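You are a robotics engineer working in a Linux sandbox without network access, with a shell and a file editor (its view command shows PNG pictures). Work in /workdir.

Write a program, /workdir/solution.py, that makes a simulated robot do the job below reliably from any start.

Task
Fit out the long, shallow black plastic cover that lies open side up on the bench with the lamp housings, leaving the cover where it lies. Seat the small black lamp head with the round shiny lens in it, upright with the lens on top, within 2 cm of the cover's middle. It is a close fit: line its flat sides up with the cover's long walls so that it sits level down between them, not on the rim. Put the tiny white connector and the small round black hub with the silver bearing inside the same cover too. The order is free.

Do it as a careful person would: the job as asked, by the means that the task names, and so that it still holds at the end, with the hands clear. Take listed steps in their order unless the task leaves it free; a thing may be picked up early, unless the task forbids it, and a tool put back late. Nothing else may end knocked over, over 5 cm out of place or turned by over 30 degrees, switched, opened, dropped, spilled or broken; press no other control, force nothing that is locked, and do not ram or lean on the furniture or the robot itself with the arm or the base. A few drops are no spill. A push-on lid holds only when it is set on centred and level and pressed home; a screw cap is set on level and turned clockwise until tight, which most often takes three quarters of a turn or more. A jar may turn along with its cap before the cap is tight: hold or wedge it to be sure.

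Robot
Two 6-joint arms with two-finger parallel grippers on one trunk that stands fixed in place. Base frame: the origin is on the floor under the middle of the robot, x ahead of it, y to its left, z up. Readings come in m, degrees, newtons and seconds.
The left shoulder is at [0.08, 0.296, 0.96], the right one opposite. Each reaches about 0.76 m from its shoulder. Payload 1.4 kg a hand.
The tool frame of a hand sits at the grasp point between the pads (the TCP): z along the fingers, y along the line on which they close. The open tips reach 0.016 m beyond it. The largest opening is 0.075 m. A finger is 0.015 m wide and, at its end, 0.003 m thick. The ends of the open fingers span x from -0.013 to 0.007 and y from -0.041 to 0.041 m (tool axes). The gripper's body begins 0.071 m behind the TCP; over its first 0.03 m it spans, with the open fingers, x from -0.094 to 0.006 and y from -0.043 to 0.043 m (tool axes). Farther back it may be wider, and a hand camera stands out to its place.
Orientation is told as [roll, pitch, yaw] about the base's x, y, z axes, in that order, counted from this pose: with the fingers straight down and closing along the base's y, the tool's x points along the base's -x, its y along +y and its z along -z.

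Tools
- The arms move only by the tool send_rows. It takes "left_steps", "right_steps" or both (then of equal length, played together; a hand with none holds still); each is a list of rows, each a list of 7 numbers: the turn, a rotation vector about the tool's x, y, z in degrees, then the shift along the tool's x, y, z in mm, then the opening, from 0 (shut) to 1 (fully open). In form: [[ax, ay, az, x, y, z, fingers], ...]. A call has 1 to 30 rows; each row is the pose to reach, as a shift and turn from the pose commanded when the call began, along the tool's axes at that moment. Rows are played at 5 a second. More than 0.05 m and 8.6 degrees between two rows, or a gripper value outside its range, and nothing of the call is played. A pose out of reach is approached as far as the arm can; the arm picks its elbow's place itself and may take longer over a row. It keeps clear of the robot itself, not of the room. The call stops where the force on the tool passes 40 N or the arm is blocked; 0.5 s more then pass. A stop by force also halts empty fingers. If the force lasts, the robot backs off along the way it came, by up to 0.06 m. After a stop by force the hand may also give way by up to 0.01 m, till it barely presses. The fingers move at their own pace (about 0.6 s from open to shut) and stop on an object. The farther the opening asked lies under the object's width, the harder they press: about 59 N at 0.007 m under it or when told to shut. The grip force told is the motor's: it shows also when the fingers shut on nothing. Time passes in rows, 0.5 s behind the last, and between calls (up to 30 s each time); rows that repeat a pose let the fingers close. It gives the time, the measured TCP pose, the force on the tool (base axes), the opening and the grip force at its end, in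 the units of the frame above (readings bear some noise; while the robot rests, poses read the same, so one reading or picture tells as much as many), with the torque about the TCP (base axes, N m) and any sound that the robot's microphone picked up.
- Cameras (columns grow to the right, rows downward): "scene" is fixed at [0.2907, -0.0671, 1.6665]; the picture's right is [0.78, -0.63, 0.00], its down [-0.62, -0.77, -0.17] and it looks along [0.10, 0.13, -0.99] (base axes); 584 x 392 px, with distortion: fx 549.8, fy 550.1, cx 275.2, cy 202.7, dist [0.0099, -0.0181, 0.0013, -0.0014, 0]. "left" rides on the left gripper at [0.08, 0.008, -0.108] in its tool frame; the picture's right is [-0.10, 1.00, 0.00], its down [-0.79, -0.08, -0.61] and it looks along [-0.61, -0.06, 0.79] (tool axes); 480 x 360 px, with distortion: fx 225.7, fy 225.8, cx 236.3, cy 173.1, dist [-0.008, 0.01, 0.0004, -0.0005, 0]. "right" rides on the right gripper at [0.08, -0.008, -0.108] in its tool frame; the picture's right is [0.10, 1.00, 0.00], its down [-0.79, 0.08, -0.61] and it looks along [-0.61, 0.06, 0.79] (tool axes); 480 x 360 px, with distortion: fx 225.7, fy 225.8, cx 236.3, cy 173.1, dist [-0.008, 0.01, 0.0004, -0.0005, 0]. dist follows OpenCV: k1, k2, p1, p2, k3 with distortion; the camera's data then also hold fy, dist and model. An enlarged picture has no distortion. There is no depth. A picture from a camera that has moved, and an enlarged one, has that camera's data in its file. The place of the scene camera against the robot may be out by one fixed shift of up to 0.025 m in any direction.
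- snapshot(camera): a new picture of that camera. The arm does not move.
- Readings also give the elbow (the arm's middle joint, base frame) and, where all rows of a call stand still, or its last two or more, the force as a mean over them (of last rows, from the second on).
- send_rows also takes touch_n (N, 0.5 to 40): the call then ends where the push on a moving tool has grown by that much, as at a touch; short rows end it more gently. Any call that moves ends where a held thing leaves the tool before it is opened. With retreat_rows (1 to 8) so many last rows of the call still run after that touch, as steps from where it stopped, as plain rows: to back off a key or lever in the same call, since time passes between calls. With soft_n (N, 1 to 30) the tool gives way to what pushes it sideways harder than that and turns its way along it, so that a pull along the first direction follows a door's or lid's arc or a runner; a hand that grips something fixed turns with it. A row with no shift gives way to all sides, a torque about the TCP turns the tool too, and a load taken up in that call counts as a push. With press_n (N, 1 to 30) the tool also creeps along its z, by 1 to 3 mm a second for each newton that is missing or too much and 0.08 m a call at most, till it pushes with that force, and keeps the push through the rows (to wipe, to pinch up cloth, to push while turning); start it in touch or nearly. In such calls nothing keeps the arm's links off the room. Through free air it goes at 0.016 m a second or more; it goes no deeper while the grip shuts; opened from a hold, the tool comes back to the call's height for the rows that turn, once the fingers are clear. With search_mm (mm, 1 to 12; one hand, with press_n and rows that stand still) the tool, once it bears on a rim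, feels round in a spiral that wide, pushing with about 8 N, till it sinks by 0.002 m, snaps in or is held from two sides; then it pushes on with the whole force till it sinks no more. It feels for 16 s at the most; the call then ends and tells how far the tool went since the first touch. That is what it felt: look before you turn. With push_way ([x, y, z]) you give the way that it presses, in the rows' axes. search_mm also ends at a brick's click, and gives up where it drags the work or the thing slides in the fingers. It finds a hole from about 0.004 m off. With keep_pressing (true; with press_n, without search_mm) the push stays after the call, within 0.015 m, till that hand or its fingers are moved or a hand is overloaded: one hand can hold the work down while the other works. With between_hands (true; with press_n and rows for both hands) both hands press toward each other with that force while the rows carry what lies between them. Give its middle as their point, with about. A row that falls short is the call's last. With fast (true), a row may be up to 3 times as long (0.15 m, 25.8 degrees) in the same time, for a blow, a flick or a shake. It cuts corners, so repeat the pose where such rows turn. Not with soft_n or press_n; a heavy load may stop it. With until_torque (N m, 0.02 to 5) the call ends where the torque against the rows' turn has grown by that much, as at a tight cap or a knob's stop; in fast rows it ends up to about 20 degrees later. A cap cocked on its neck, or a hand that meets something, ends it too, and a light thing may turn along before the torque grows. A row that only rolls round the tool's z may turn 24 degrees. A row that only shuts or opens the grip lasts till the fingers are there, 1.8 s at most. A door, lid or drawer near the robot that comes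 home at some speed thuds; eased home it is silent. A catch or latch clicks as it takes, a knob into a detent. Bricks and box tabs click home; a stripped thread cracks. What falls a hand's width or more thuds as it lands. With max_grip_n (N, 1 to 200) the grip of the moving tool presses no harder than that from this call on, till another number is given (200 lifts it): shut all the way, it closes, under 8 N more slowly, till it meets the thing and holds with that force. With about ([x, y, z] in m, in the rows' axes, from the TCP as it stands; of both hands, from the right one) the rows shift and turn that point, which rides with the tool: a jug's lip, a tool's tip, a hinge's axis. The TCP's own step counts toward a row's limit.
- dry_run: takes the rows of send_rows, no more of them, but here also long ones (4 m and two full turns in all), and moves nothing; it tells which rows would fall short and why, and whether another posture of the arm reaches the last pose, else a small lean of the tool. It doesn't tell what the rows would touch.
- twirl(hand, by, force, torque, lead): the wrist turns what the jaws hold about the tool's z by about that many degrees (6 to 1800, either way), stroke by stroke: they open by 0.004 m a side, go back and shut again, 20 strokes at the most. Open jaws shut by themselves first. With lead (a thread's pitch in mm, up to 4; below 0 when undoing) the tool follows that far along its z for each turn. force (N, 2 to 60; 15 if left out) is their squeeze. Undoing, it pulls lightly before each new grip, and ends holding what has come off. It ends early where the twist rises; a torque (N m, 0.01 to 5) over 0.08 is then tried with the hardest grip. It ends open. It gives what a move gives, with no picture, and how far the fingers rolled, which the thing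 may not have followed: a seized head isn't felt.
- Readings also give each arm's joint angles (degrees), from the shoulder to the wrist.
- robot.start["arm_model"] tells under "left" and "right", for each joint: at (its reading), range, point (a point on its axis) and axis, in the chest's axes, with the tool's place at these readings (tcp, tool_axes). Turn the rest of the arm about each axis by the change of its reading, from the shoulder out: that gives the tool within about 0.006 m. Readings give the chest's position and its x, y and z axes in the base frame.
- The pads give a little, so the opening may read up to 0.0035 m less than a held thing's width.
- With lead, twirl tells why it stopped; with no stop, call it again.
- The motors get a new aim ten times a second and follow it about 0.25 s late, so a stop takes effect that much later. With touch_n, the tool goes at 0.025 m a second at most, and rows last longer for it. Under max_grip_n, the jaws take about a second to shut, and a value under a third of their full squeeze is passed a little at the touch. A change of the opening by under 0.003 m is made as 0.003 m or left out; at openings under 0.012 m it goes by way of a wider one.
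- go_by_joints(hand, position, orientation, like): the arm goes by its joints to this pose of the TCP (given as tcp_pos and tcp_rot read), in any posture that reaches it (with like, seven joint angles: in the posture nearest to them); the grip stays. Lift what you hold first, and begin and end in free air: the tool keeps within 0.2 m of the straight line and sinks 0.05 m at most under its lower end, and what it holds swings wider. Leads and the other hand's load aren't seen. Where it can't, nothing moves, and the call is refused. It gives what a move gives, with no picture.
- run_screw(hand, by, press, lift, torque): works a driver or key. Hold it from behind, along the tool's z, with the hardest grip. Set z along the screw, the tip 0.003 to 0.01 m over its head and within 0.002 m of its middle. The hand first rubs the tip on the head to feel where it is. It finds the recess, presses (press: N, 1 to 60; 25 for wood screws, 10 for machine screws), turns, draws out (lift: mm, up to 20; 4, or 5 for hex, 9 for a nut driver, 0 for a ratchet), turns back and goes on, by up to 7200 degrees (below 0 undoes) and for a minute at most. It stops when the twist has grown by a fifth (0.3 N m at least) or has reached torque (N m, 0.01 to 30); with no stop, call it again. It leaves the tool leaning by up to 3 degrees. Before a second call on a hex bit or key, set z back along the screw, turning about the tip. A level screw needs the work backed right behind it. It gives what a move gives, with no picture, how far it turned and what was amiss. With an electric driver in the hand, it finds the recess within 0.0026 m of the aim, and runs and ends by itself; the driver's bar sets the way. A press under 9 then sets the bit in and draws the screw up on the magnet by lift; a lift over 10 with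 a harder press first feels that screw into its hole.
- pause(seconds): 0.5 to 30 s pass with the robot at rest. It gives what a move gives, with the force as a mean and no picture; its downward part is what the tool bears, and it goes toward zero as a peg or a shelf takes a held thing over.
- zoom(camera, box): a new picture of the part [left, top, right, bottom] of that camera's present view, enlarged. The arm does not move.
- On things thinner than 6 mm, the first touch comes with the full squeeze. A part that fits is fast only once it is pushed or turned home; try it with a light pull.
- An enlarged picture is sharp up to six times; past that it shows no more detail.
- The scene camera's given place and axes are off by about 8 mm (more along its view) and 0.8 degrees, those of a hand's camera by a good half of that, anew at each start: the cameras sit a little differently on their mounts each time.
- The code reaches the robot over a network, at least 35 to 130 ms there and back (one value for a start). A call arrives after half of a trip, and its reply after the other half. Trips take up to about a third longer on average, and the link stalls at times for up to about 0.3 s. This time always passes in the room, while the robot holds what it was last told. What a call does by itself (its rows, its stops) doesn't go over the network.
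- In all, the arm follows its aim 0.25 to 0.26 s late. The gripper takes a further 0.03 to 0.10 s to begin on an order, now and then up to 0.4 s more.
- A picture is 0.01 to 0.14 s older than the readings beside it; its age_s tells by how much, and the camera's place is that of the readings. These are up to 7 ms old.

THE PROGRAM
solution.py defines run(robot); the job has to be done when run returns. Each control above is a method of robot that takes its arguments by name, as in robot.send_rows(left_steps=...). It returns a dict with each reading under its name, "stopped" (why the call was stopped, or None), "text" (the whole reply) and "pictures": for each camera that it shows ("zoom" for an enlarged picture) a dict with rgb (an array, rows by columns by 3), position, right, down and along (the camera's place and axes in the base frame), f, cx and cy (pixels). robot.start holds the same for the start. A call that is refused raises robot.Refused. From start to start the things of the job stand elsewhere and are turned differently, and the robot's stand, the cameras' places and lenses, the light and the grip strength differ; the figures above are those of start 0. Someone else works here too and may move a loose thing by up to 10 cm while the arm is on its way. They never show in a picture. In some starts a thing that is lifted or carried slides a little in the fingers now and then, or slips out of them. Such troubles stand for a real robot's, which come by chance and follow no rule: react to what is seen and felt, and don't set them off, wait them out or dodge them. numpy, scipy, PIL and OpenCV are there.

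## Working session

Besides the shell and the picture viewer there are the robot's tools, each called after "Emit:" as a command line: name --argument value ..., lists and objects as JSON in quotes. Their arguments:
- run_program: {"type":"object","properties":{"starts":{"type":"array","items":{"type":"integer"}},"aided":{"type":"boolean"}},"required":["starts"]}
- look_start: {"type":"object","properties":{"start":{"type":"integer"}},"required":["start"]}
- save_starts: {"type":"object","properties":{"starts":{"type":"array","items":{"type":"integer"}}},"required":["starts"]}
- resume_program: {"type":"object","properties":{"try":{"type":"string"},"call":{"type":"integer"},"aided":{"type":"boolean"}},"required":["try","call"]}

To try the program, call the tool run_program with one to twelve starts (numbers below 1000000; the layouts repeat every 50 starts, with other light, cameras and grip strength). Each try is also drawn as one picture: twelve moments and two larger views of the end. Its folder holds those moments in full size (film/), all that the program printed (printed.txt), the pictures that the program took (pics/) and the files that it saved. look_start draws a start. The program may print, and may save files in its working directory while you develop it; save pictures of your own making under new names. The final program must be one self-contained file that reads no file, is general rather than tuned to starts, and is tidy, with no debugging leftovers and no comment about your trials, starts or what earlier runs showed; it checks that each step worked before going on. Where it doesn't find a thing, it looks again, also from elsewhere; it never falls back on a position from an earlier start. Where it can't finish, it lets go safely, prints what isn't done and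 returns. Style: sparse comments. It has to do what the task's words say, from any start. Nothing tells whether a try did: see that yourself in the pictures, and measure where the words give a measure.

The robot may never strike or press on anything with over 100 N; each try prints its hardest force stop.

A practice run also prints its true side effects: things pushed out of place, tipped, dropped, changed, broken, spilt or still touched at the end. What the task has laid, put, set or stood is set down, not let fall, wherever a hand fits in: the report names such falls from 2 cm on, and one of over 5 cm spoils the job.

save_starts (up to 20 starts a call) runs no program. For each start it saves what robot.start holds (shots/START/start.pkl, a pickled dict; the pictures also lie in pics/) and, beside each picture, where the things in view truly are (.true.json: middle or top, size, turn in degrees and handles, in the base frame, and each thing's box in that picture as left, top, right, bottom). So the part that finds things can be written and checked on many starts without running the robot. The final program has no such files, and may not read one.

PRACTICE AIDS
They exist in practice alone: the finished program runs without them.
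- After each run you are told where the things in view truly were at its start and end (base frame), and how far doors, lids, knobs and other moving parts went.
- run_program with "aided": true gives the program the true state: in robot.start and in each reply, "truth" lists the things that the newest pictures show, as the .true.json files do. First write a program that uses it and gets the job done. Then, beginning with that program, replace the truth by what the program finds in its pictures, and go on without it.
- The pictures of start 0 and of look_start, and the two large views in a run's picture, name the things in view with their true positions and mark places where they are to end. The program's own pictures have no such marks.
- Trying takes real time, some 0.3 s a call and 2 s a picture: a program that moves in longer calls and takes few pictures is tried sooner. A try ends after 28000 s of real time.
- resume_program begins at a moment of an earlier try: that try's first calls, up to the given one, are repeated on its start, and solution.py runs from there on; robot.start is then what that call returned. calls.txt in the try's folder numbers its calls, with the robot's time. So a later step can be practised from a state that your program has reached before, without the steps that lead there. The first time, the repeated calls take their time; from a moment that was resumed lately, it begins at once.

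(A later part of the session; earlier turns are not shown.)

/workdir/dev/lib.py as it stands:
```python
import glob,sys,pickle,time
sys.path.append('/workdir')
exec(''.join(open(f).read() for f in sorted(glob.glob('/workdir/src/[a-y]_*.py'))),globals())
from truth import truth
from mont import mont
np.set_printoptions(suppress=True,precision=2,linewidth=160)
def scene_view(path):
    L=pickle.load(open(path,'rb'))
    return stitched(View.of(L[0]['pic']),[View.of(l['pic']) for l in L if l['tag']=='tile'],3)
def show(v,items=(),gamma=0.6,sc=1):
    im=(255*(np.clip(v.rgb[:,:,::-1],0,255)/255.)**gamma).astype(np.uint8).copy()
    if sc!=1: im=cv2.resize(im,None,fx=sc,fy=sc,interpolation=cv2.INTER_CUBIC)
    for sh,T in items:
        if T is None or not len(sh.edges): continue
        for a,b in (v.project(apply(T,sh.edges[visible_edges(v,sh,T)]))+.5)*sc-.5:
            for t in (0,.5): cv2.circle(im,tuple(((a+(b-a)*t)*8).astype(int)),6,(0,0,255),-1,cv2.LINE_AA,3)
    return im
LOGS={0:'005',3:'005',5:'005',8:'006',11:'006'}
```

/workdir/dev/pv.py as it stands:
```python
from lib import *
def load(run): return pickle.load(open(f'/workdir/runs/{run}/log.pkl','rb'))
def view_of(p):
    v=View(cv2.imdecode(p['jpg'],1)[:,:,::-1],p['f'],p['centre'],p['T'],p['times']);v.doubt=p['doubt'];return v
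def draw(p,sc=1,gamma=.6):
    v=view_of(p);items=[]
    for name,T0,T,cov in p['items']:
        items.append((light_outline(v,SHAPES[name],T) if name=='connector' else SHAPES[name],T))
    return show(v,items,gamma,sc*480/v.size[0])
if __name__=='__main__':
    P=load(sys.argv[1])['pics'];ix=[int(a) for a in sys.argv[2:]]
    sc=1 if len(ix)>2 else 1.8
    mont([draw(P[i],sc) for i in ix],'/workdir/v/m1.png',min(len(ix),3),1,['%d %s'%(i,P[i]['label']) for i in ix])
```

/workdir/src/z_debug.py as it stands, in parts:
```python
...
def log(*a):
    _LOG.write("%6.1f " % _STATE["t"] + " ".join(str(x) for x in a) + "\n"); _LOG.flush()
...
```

```bash
cd /workdir; cat > dev/lg.sh <<'E'
#!/bin/bash
# usage: lg.sh run t0 t1 [grep -v pattern]
awk -v a=$2 -v b=$3 '$1>=a && $1<=b' /workdir/runs/$1/log.txt | grep -v "${4:-locate True}" | sed 's/  */ /g; s/\[ /[/g; s/ \]/]/g; s/connector/con/' | cut -c1-190
E
chmod +x dev/lg.sh; dev/lg.sh 010_start8 50 104; tail -qn1 runs/010*/log.txt
```

```text
 51.8 move #35 r [289.8 -107.2 270.] r[0. -25. 40.] miss [-1.1 0.9 -2.1] [-0.2 0.2 0.1] open 74.9 F [0.4, -1.3, -0.3]
 57.1 move #37 r [272.1 -512.1 270.] r[-0. -25. -45.] miss [-0.8 -0.9 -1.6] [0.1 0.4 -0.4] open 74.9 F [-1.0, 2.5, -0.7]
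 57.9 PLAN con right cost 2.1 [399.4 -41.6 17.] r[0. -15. -12.8] cover [-68. -17. 3.] height 0.038 via [0.4 -0.1]
 65.2 move #39 r [298.7 -118.2 270.] r[0. -25. 37.3] miss [-1. -0.9 -0.8] [0. 0.4 -0.1] open 74.9 F [-2.1, -1.8, -1.8]
 66.9 jaws 0.032 0.0323 0.1
 70.2 move #42 r [377.5 -58.2 117.] r[0. -15. -12.8] miss [-1.5 -0.8 -1.] [0.1 0.3 0.1] open 32.3 F [-4.4, -1.1, -0.2]
 70.2 fit #1 con 0.69 [401.3 -41.8 0.3] r[0. -0. -12.7] moved [0.6 0.1 0.3] | true [400. -48.] yaw -13.0 tilt 0 z [0. 6.]
 73.2 move #45 r [399.8 -41.5 37.2] r[0. -15. -12.7] miss [-0.9 0.6 2.3] [0.2 0.1 -0.1] open 32.3 F [-3.4, -2.0, 0.7]
 73.2 fit #2 con 0.66 [401.4 -41.6 0.3] r[-0. -0. -13.1] moved [0.2 0.2 0.] | true [400. -48.] yaw -13.0 tilt 0 z [0. 6.]
 75.7 move #48 r [400.1 -41.4 15.7] r[0. -14.9 -12.8] miss [1.4 0.3 1.7] [0.1 -0.1 -0.1] open 32.3 F [-1.2, 1.3, 2.3]
 75.7 fit #3 con 0.72 [400.8 -41.5 0.2] r[0. 0. -12.9] moved [-0.6 0.1 -0.1] | true [400. -48.] yaw -13.0 tilt 0 z [0. 6.]
 75.7 sink short 0.1
 79.2 jaws 0 0.0106 21.2
 79.2 fit #4 con 0.72 [401. -40.7 1.5] r[0.1 -0.1 -12.9] moved [-0.1 -0. 1.3] | true [401. -47.] yaw -13.0 tilt 0 z [1. 7.]
 79.2 grip [5.6 -0. 14.9] in cover [-100.2 84.9 1.5] r[0.1 -0.1 -37.9]
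 81.2 move #54 r [402.2 -41.9 53.8] r[0.1 -15.2 -12.8] miss [2.5 1.6 2.] [0.2 -0.5 -0.1] open 10.6 F [1.2, 0.8, -2.1]
 81.2 fit #5 con 0.68 [403.1 -40.1 39.6] r[0.2 2. -12.9] moved [0.5 -0.1 -0.] | true [402. -47.] yaw -13.0 tilt 1 z [39. 45.]
 81.2 grip [5.1 -0.1 15.] in cover [-98.1 84.5 39.6] r[0.2 2. -37.8]
 83.5 move #57 r [419.4 -60.8 53.9] r[0.1 -17.4 15.1] miss [-0.1 0.7 0.3] [-0.1 0.1 -0.5] open 10.6 F [3.2, 3.6, -0.5]
 83.5 fit #6 con 0.64 [421.2 -60.5 37.3] r[-0.5 2.7 14.6] moved [1.1 0.3 -0.7] | true [419. -68.] yaw 14.0 tilt 2 z [37. 44.]
 83.5 grip [4.2 -0. 16.] in cover [-90.3 58.3 37.3] r[-0.5 2.7 -10.4]
 86.0 move #60 r [436.2 -81.3 54.5] r[0.1 -20.1 43.] miss [-0.7 -0.7 -0.7] [0.1 -0. 0.] open 10.6 F [-0.7, -0.1, -0.1]
 86.0 fit #7 con 0.67 [437.4 -81.7 38.1] r[-0.3 0.6 42.8] moved [0. -0. -0.2] | true [435. -90.] yaw 43.0 tilt 5 z [38. 45.] rel [-86.8 31.6 41.]
 86.0 grip [4.3 -0.1 16.2] in cover [-84.6 32.3 38.1] r[-0.3 0.6 17.8]
 88.5 move #63 r [454.7 -101.3 54.7] r[0.1 -20.4 70.9] miss [1.2 0.1 -1.] [-0.1 -0.3 0.] open 10.6 F [-5.4, -1.0, 1.5]
 88.5 fit #8 con 0.67 [457.3 -100.4 37.5] r[-0.5 -0.6 70.7] moved [-0.3 -0.8 0.4] | true [456. -109.] yaw 70.0 tilt 5 z [37. 44.] rel [-75.8 5.5 41.]
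 88.5 grip [5. -0.1 15.5] in cover [-74.4 6.9 37.5] r[-0.5 -0.6 45.7]
 90.9 move #66 r [473.2 -119.8 54.3] r[0.1 -19.4 98.7] miss [0.5 0.7 -0.6] [-0. 0.3 -0.1] open 10.6 F [-4.8, -1.2, 0.2]
 90.9 fit #9 con 0.73 [474.4 -120.9 38.6] r[-0. -2.9 98.6] moved [0.5 -2.5 1.4] | true [474. -127.] yaw 98.0 tilt 4 z [37. 44.] rel [-67.1 -18.4 40.]
 90.9 grip [6.9 -0.2 13.4] in cover [-67.5 -18.8 38.6] r[-0. -2.9 73.6]
 90.9 fit #10 cover 0.61 [527.2 -74.1 -0.2] r[-0. 0.1 25.3] moved [-0.5 1.2 -0.2] | true [527. -82.] yaw 25.0 tilt 0 z [0. 22.]
 90.9 fit #11 con 0.73 [474.9 -121.7 39.3] r[-0.1 -5.2 98.6] moved [0.3 -0.8 0.6] | true [474. -127.] yaw 98.0 tilt 4 z [37. 44.] rel [-67.1 -18.4 40.]
 90.9 grip [7.5 -0.4 12.6] in cover [-67.8 -20.7 39.3] r[-0.1 -5.2 73.3]
 93.4 move #71 r [472.2 -114.3 43.] r[0.1 -13.9 99.] miss [0.4 0.6 -0.7] [0.3 -0.2 0.] open 10.6 F [-4.1, -1.5, 0.4]
 93.4 fit #12 cover 0.64 [526.9 -74.1 -0.3] r[-0. 0.1 25.1] moved [-0.5 -0. -0.3] | true [527. -82.] yaw 25.0 tilt 0 z [0. 22.]
 93.4 fit #13 con 0.77 [474.5 -119.1 28.2] r[-0.2 -0.2 98.6] moved [-0.1 0.3 -0.1] | true [474. -124.] yaw 98.0 tilt 1 z [26. 32.] rel [-65.8 -15.7 29.]
 93.4 grip [7.2 -0.3 12.7] in cover [-66.7 -18.6 28.2] r[-0.2 -0.2 73.4]
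 94.9 trim [-1.8 0.9 0.8]
 94.9 fit #14 cover 0.65 [528.5 -72.7 -0.9] r[-0.1 0.2 24.9] moved [1.4 1.3 -0.9] | true [527. -82.] yaw 25.0 tilt 0 z [0. 22.]
 94.9 fit #15 con 0.75 [472.6 -118.6 28.5] r[0. -0.4 98.6] moved [0. 0.1 -0.2] | true [472. -124.] yaw 98.0 tilt 1 z [26. 32.] rel [-67.6 -14.8 29.]
 94.9 grip [7.1 -0.3 12.9] in cover [-70.3 -18.3 28.5] r[0. -0.4 73.6]
 96.5 trim [1.5 2.1 0.5]
 96.5 fit #16 cover 0.65 [528.7 -72.5 -0.9] r[-0.1 0.3 24.9] moved [0.1 -0.2 -0.9] | true [527. -82.] yaw 25.0 tilt 0 z [0. 22.]
 96.5 fit #17 con 0.75 [472.9 -117.3 28.6] r[-0.1 -1.4 98.7] moved [0. 0.1 -0.1] | true [472. -123.] yaw 98.0 tilt 1 z [26. 32.] rel [-67.2 -13.9 29.]
 96.5 grip [7.1 -0.4 13.] in cover [-69.8 -17.3 28.6] r[-0.1 -1.4 73.7]
 98.8 move #80 r [473.5 -112.8 21.4] r[0. -14.7 98.7] miss [-1.1 -0.1 11.9] [0.2 -0.1 -0.] open 10.6 F [-4.0, -1.6, 6.3]
 98.8 fit #18 cover 0.68 [528.5 -72.9 -0.6] r[-0.1 0.2 25.3] moved [-0.5 -0.7 -0.6] | true [528. -82.] yaw 25.0 tilt 0 z [0. 22.]
 98.8 fit #19 con 0.75 [473.8 -116.1 19.7] r[-0.3 -2.3 98.6] moved [-0.1 0.2 0.5] | true [473. -122.] yaw 98.0 tilt 1 z [17. 23.] rel [-66.8 -13. 20.]
 98.8 grip [6.7 -0.3 12.6] in cover [-68.3 -15.8 19.7] r[-0.3 -2.3 73.3]
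 100.2 move #83 r [473.7 -113.3 42.7] r[0.2 -12.6 99.] miss [-2.8 -0.2 -8.5] [-0.4 0.9 0.1] open 10.6 F [-7.9, -3.9, 1.8]
 100.2 fit #20 cover 0.68 [528.2 -72.9 -0.5] r[-0.1 0.2 24.9] moved [-0.6 -0.3 -0.5] | true [528. -82.] yaw 25.0 tilt 0 z [0. 22.]
 100.2 fit #21 con 0.69 [471.1 -116.7 19.5] r[0.9 0.3 99.] moved [-0.2 0.4 -0.7] | true [470. -123.] yaw 99.0 tilt 3 z [17. 24.] rel [-69.9 -12.6 20.]
 100.2 grip [6.5 -0.2 13.4] in cover [-70.5 -15.8 19.5] r[0.9 0.3 74.1]
 101.7 move #86 r [473.2 -113.4 43.5] r[0.2 -12.6 98.6] miss [-0.7 -0.9 -1.4] [0. 0.1 0.1] open 10.6 F [1.3, 1.0, -1.2]
 101.7 fit #22 cover 0.64 [528.7 -72.8 -0.7] r[-0.1 0.1 24.6] moved [0.3 -0.1 -0.7] | true [528. -82.] yaw 25.0 tilt 0 z [0. 22.]
 101.7 fit #23 con 0.75 [472.1 -116.4 27.] r[0.3 -0.4 99.] moved [0.1 -0.1 -0.1] | true [471. -122.] yaw 99.0 tilt 3 z [24. 31.] rel [-68.6 -12.2 28.]
 101.7 grip [6.7 -0.3 13.4] in cover [-69.7 -16.3 27.] r[0.3 -0.4 74.3]
 103.2 trim [1.8 0.1 2.]
 103.2 fit #24 cover 0.65 [528.8 -72.7 -0.7] r[-0.2 0.1 24.7] moved [0.1 -0.2 -0.7] | true [528. -82.] yaw 25.0 tilt 0 z [0. 22.]
 103.2 fit #25 con 0.77 [473.4 -116.3 27.1] r[-0. -0.7 98.9] moved [-0. 0.1 -0.] | true [473. -122.] yaw 99.0 tilt 3 z [24. 31.] rel [-66.8 -13. 28.]
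 103.2 grip [6.6 -0.2 13.5] in cover [-68.8 -16.8 27.1] r[-0. -0.7 74.2]
 651.5 real 841.345005273819 calls 774
 412.5 real 526.646546125412 calls 430
 326.4 real 388.7253363132477 calls 320
 433.3 real 531.7385497093201 calls 472
```

```bash
cd /workdir; for r in 8 18 3 1; do echo == $r; grep -B1 "not where it was" runs/010_start$r/log.txt | grep -v "^--\|PRINT" | sed 's/  */ /g' | cut -c1-190; done; dev/lg.sh 010_start3 60 112 | grep -v grip | head -50
```

```text
== 8
 260.7 fit #100 connector 0.09 [395.8 -38. 1.5] r[ 4.9 2.7 -14.7] moved [-0.3 4.9 -1.6] | true [460. 27.] yaw -31.0 tilt 0 z [0. 6.]
 373.9 fit #143 connector 0.15 [457.2 32.1 22. ] r[ -2.6 2.8 148.7] moved [-4.1 1.5 -9.4] | true [461. 28.] yaw -31.0 tilt 0 z [0. 6.]
 399.0 fit #145 connector 0.13 [457.3 31.6 22.9] r[ -2.2 3.1 148.5] moved [-4.1 0.9 -8.5] | true [461. 28.] yaw -31.0 tilt 0 z [0. 6.]
 424.2 fit #147 connector 0.14 [457.5 31.6 22.6] r[ -3.1 4.1 149. ] moved [-3.9 1. -8.6] | true [461. 28.] yaw -31.0 tilt 0 z [0. 6.]
== 18
 75.4 fit #2 connector 0.08 [365.7 -60.9 -1.2] r[-0. 0.1 10.6] moved [-1.7 -1.3 -2.1] | true [438. -19.] yaw 15.0 tilt 0 z [0. 6.]
 358.6 fit #141 connector 0.33 [433.2 -24.8 1.3] r[-0. -0.1 36.7] moved [2.9 2. 1.3] | true [420. -21.] yaw 16.0 tilt 90 z [ 0. 11.]
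 381.9 fit #143 connector 0.31 [433.7 -24.2 0.4] r[ 0.1 -0.1 35.6] moved [3.4 2.7 0.4] | true [420. -21.] yaw 16.0 tilt 90 z [ 0. 11.]
 405.0 fit #145 connector 0.32 [433.4 -24.5 1.2] r[-0. -0.1 36. ] moved [3.2 2.4 1.2] | true [420. -21.] yaw 16.0 tilt 90 z [ 0. 11.]
== 3
 316.8 fit #76 connector 0.41 [ 364.9 -106.9 -4.6] r[ -0. -0.1 162.1] moved [ 2.3 -0.6 -2.8] | true [ 358. -105.] yaw 161.0 tilt 0 z [-3. 3.]
== 1
 74.6 fit #2 connector 0.07 [ 467.7 -170.9 -2. ] r[ -0. -0.1 123.8] moved [-0.2 2.1 -1.8] | true [409. -87.] yaw -73.0 tilt 0 z [0. 6.]
 604.1 fit #261 cover 0.35 [ 591.8 -102.5 4.8] r[-1.4 -0.6 21.4] moved [ 8. -5.6 4.8] | true [567. -79.] yaw 22.0 tilt 0 z [ 0. 22.]
 66.0 move #40 r [312.5 -138. 270.] r[0. -25. 32.7] miss [1.4 -1.3 -1.1] [0.1 0.3 -0.4] open 75.0 F [-1.4, -2.3, -1.6]
 68.0 jaws 0.032 0.0317 0.1
 71.0 move #43 r [345.1 -117.2 117.1] r[0. -20. -15.4] miss [-2.7 0.3 0.4] [0.1 0.2 0.5] open 31.7 F [-1.1, -1.2, 0.2]
 71.0 fit #1 con 0.58 [370.9 -103.2 -1.] r[0. 0. -16.6] moved [0. -0.2 -1.] | true [366. -102.] yaw 163.0 tilt 11 z [-3. 6.]
 74.0 move #46 r [368.2 -102.4 36.3] r[0. -20. -16.6] miss [1.4 1.3 3.5] [-0. -0.3 -0.3] open 31.7 F [-2.1, -1.0, 0.3]
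 74.0 fit #2 con 0.57 [371.1 -103.6 -1.] r[0. 0. -17.4] moved [0.2 -0.4 -0.2] | true [366. -102.] yaw 163.0 tilt 11 z [-3. 6.]
 76.5 move #49 r [368.3 -102.7 14.7] r[0.1 -20.4 -16.6] miss [2.4 1.4 4.] [0.4 -0.5 -0.1] open 31.7 F [0.0, 1.0, 3.6]
 76.5 fit #3 con 0.59 [372.1 -103.8 -1.7] r[0. 0. -17.] moved [1. -0.2 -0.7] | true [366. -102.] yaw 163.0 tilt 11 z [-3. 6.]
 78.1 move #52 r [369.1 -103.1 11.5] r[0.8 -20.7 -16.9] miss [1.7 2. 7.1] [0.1 -0.1 0.1] open 31.6 F [0.7, 2.6, 6.8]
 78.1 fit #4 con 0.60 [372.8 -103.9 -2.2] r[0. 0. -17.] moved [0.7 -0.1 -0.6] | true [366. -102.] yaw 163.0 tilt 11 z [-3. 6.]
 78.1 sink short 3.8
 81.6 jaws 0 0.0107 23.0
 81.6 fit #5 con 0.63 [375.2 -97.6 -1.3] r[0. -2.4 -17.1] moved [0.2 -0.5 0.7] | true [366. -95.] yaw 166.0 tilt 7 z [0. 9.]
 83.5 move #58 r [373.9 -104.8 58.] r[2.6 -18.8 -17.2] miss [3.3 -0.5 4.1] [0.4 -0.7 0.1] open 10.7 F [0.2, 1.0, -2.7]
 83.5 fit #6 con 0.67 [375.4 -104.3 41.6] r[0.4 -2. -16.9] moved [-0.4 0.1 0.3] | true [366. -103.] yaw 166.0 tilt 5 z [43. 51.]
 85.5 move #61 r [412.2 -87.5 57.7] r[2.7 -17.4 -16.4] miss [2. 1.5 2.9] [0.2 -0.4 0.] open 10.7 F [1.0, 0.8, 1.1]
 85.5 fit #7 con 0.69 [412.2 -84.7 41.3] r[0.2 -1.4 -16.2] moved [0.1 -0. -0.1] | true [403. -83.] yaw 167.0 tilt 3 z [44. 51.]
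 87.6 move #64 r [449.8 -70. 57.7] r[2.7 -16.4 -15.6] miss [1.2 -0.2 1.5] [0. -0.6 0.] open 10.7 F [-4.4, -2.0, 0.8]
 87.6 fit #8 con 0.76 [448.5 -68.2 39.9] r[0.2 -1.2 -15.4] moved [-0.4 0.1 0.3] | true [440. -67.] yaw 168.0 tilt 2 z [42. 49.]
 89.4 move #67 r [488.8 -53.1 57.4] r[2.6 -15.7 -15.6] miss [-0.4 -0.2 -0.1] [0. -0.2 0.2] open 10.7 F [-6.1, -2.8, -0.2]
 89.4 fit #9 con 0.81 [483.5 -51.6 38.8] r[0. -4.6 -15.3] moved [-2.1 0.4 0.9] | true [477. -51.] yaw 168.0 tilt 1 z [40. 47.]
 91.4 move #70 r [530.7 -36.8 56.] r[2.6 -11.2 -15.4] miss [-0.7 0.9 -0.9] [-0. 0. -0.1] open 10.7 F [4.5, 2.3, -0.1]
 91.4 fit #10 con 0.78 [522.3 -34.2 37.1] r[-0.1 -2.1 -15.4] moved [-0.4 -0. 0.7] | true [517. -34.] yaw 168.0 tilt 3 z [38. 45.] rel [-68.3 -19.3 41.]
 91.4 fit #11 cover 0.80 [523.1 -105.4 -0.6] r[-0.3 0. -104.9] moved [-0.2 -0.4 -0.6] | true [518. -105.] yaw -105.0 tilt 0 z [0. 22.]
 91.4 fit #12 con 0.78 [522.3 -34.3 37.8] r[-0.1 -3.8 -15.4] moved [-0.1 -0. 0.3] | true [517. -34.] yaw 168.0 tilt 3 z [38. 45.] rel [-68.3 -19.3 41.]
 93.3 move #75 r [532.4 -37.5 45.5] r[2.6 -7.5 -15.3] miss [-6.5 -3.9 -1.3] [0.1 -0.2 -0.2] open 10.7 F [-5.3, -3.0, 1.6]
 93.3 fit #13 cover 0.81 [523.2 -105.6 -0.8] r[-0.4 0.1 -104.9] moved [-0.2 -0.1 -0.8] | true [518. -105.] yaw -105.0 tilt 0 z [0. 22.]
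 93.3 fit #14 con 0.76 [519.5 -40.3 26.5] r[0.1 4.4 -15.4] moved [2.3 -0.3 -1.8] | true [512. -40.] yaw 168.0 tilt 7 z [28. 36.] rel [-61.2 -22.6 32.]
 94.7 move #78 r [528.7 -37.2 47.7] r[2.7 -12.3 -15.6] miss [-1.3 0.9 -3.7] [-0. 0.8 0.1] open 10.7 F [9.7, 4.7, 0.5]
 94.7 fit #15 cover 0.85 [523.2 -105.7 -0.4] r[-0.2 0. -104.9] moved [-0.4 0. -0.4] | true [518. -105.] yaw -105.0 tilt 0 z [0. 22.]
 94.7 fit #16 con 0.74 [526.2 -35.5 24.1] r[-0.1 2.9 -15.1] moved [0.4 -0.1 -0.7] | true [514. -37.] yaw 168.0 tilt 4 z [22. 29.] rel [-64.6 -21.5 26.]
 96.2 move #81 r [527.4 -37. 48.5] r[2.7 -14.3 -15.7] miss [-1.3 1.2 -0.8] [0.3 0.2 0.3] open 10.7 F [7.0, 3.2, -0.3]
 96.2 fit #17 cover 0.82 [523.2 -105.7 -0.5] r[-0.2 0. -104.9] moved [-0.1 0.1 -0.5] | true [518. -105.] yaw -105.0 tilt 0 z [0. 22.]
 96.2 fit #18 con 0.76 [522.5 -35. 27.9] r[0.1 0.4 -14.8] moved [-0.1 0. 0.1] | true [514. -34.] yaw 168.0 tilt 1 z [30. 37.] rel [-67.5 -22.2 33.]
 97.7 trim [2. -0.7 1.1]
 97.7 fit #19 cover 0.82 [523.2 -105.7 -0.6] r[-0.2 0. -104.8] moved [-0.2 0.1 -0.6] | true [518. -105.] yaw -105.0 tilt 0 z [0. 22.]
 97.7 fit #20 con 0.76 [524. -35.3 28.8] r[-0. 0.1 -15.] moved [0.1 0. -0.1] | true [516. -34.] yaw 168.0 tilt 0 z [32. 38.] rel [-68.1 -20.3 35.]
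 100.1 move #87 r [527.4 -37. 26.5] r[2.7 -14.3 -15.5] miss [-0.6 -0.5 5.7] [-0.3 0.2 0.] open 10.7 F [6.5, 2.8, 5.2]
 100.1 fit #21 cover 0.85 [523.4 -105.8 -0.4] r[-0.2 0.1 -104.9] moved [-0.1 -0.1 -0.4] | true [518. -105.] yaw -105.0 tilt 0 z [0. 22.]
 100.1 fit #22 con 0.76 [523.4 -36.3 13.6] r[-0.4 -0.1 -14.9] moved [-0.1 0. -0.] | true [515. -35.] yaw 168.0 tilt 0 z [16. 23.] rel [-66.8 -21. 19.]
 102.0 move #90 r [527.8 -37.2 48.5] r[2.8 -14. -15.8] miss [3.1 0.5 6.4] [0.1 -0.5 -0.1] open 10.7 F [-4.4, -1.1, -1.2]
 102.0 fit #23 cover 0.82 [523.2 -105.7 -0.7] r[-0.3 0.1 -104.8] moved [-0.3 0.2 -0.7] | true [518. -105.] yaw -105.0 tilt 0 z [0. 22.]
 102.0 fit #24 con 0.77 [527.3 -33.8 34.7] r[0.1 -0.8 -15.1] moved [0.1 0. 0.1] | true [519. -33.] yaw 167.0 tilt 0 z [37. 43.] rel [-69.8 -17.7 40.]
 103.6 move #93 r [527.7 -37.3 48.4] r[2.8 -13.7 -15.8] miss [-0.8 -0.8 -4.7] [-0.4 0.2 -0.1] open 10.7 F [2.5, 1.5, 1.3]
 103.6 fit #25 cover 0.85 [523.4 -105.7 -0.4] r[-0.2 0. -104.8] moved [-0.1 0.2 -0.4] | true [518. -105.] yaw -105.0 tilt 0 z [0. 22.]
 103.6 fit #26 con 0.76 [523.6 -36.2 24.6] r[-0.5 0.3 -15.2] moved [0. -0. -0.] | true [515. -35.] yaw 167.0 tilt 1 z [27. 34.] rel [-66.8 -21. 30.]
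 105.3 move #96 r [527.6 -37.1 48.5] r[2.7 -13.9 -15.8] miss [-1.1 -0.9 -4.2] [-0.3 0.3 -0.1] open 10.7 F [7.5, 3.9, -1.3]
 105.3 fit #27 cover 0.85 [523.5 -105.7 -0.4] r[-0.1 0. -104.8] moved [-0.1 0.1 -0.4] | true [518. -105.] yaw -105.0 tilt 0 z [0. 22.]
 105.3 fit #28 con 0.76 [522.9 -36.9 23.6] r[-0.4 0.6 -15.2] moved [0. 0. -0.] | true [515. -36.] yaw 167.0 tilt 1 z [26. 33.] rel [-65.9 -20.8 29.]
 106.9 move #99 r [527.5 -37.1 48.5] r[2.7 -14.1 -15.8] miss [-0.4 1.4 1.3] [-0. -0.3 0.3] open 10.6 F [9.4, 5.6, -1.7]
```

```bash
cd /workdir/dev; python pv.py 010_start8 10 16
```

```text
(no output)
```

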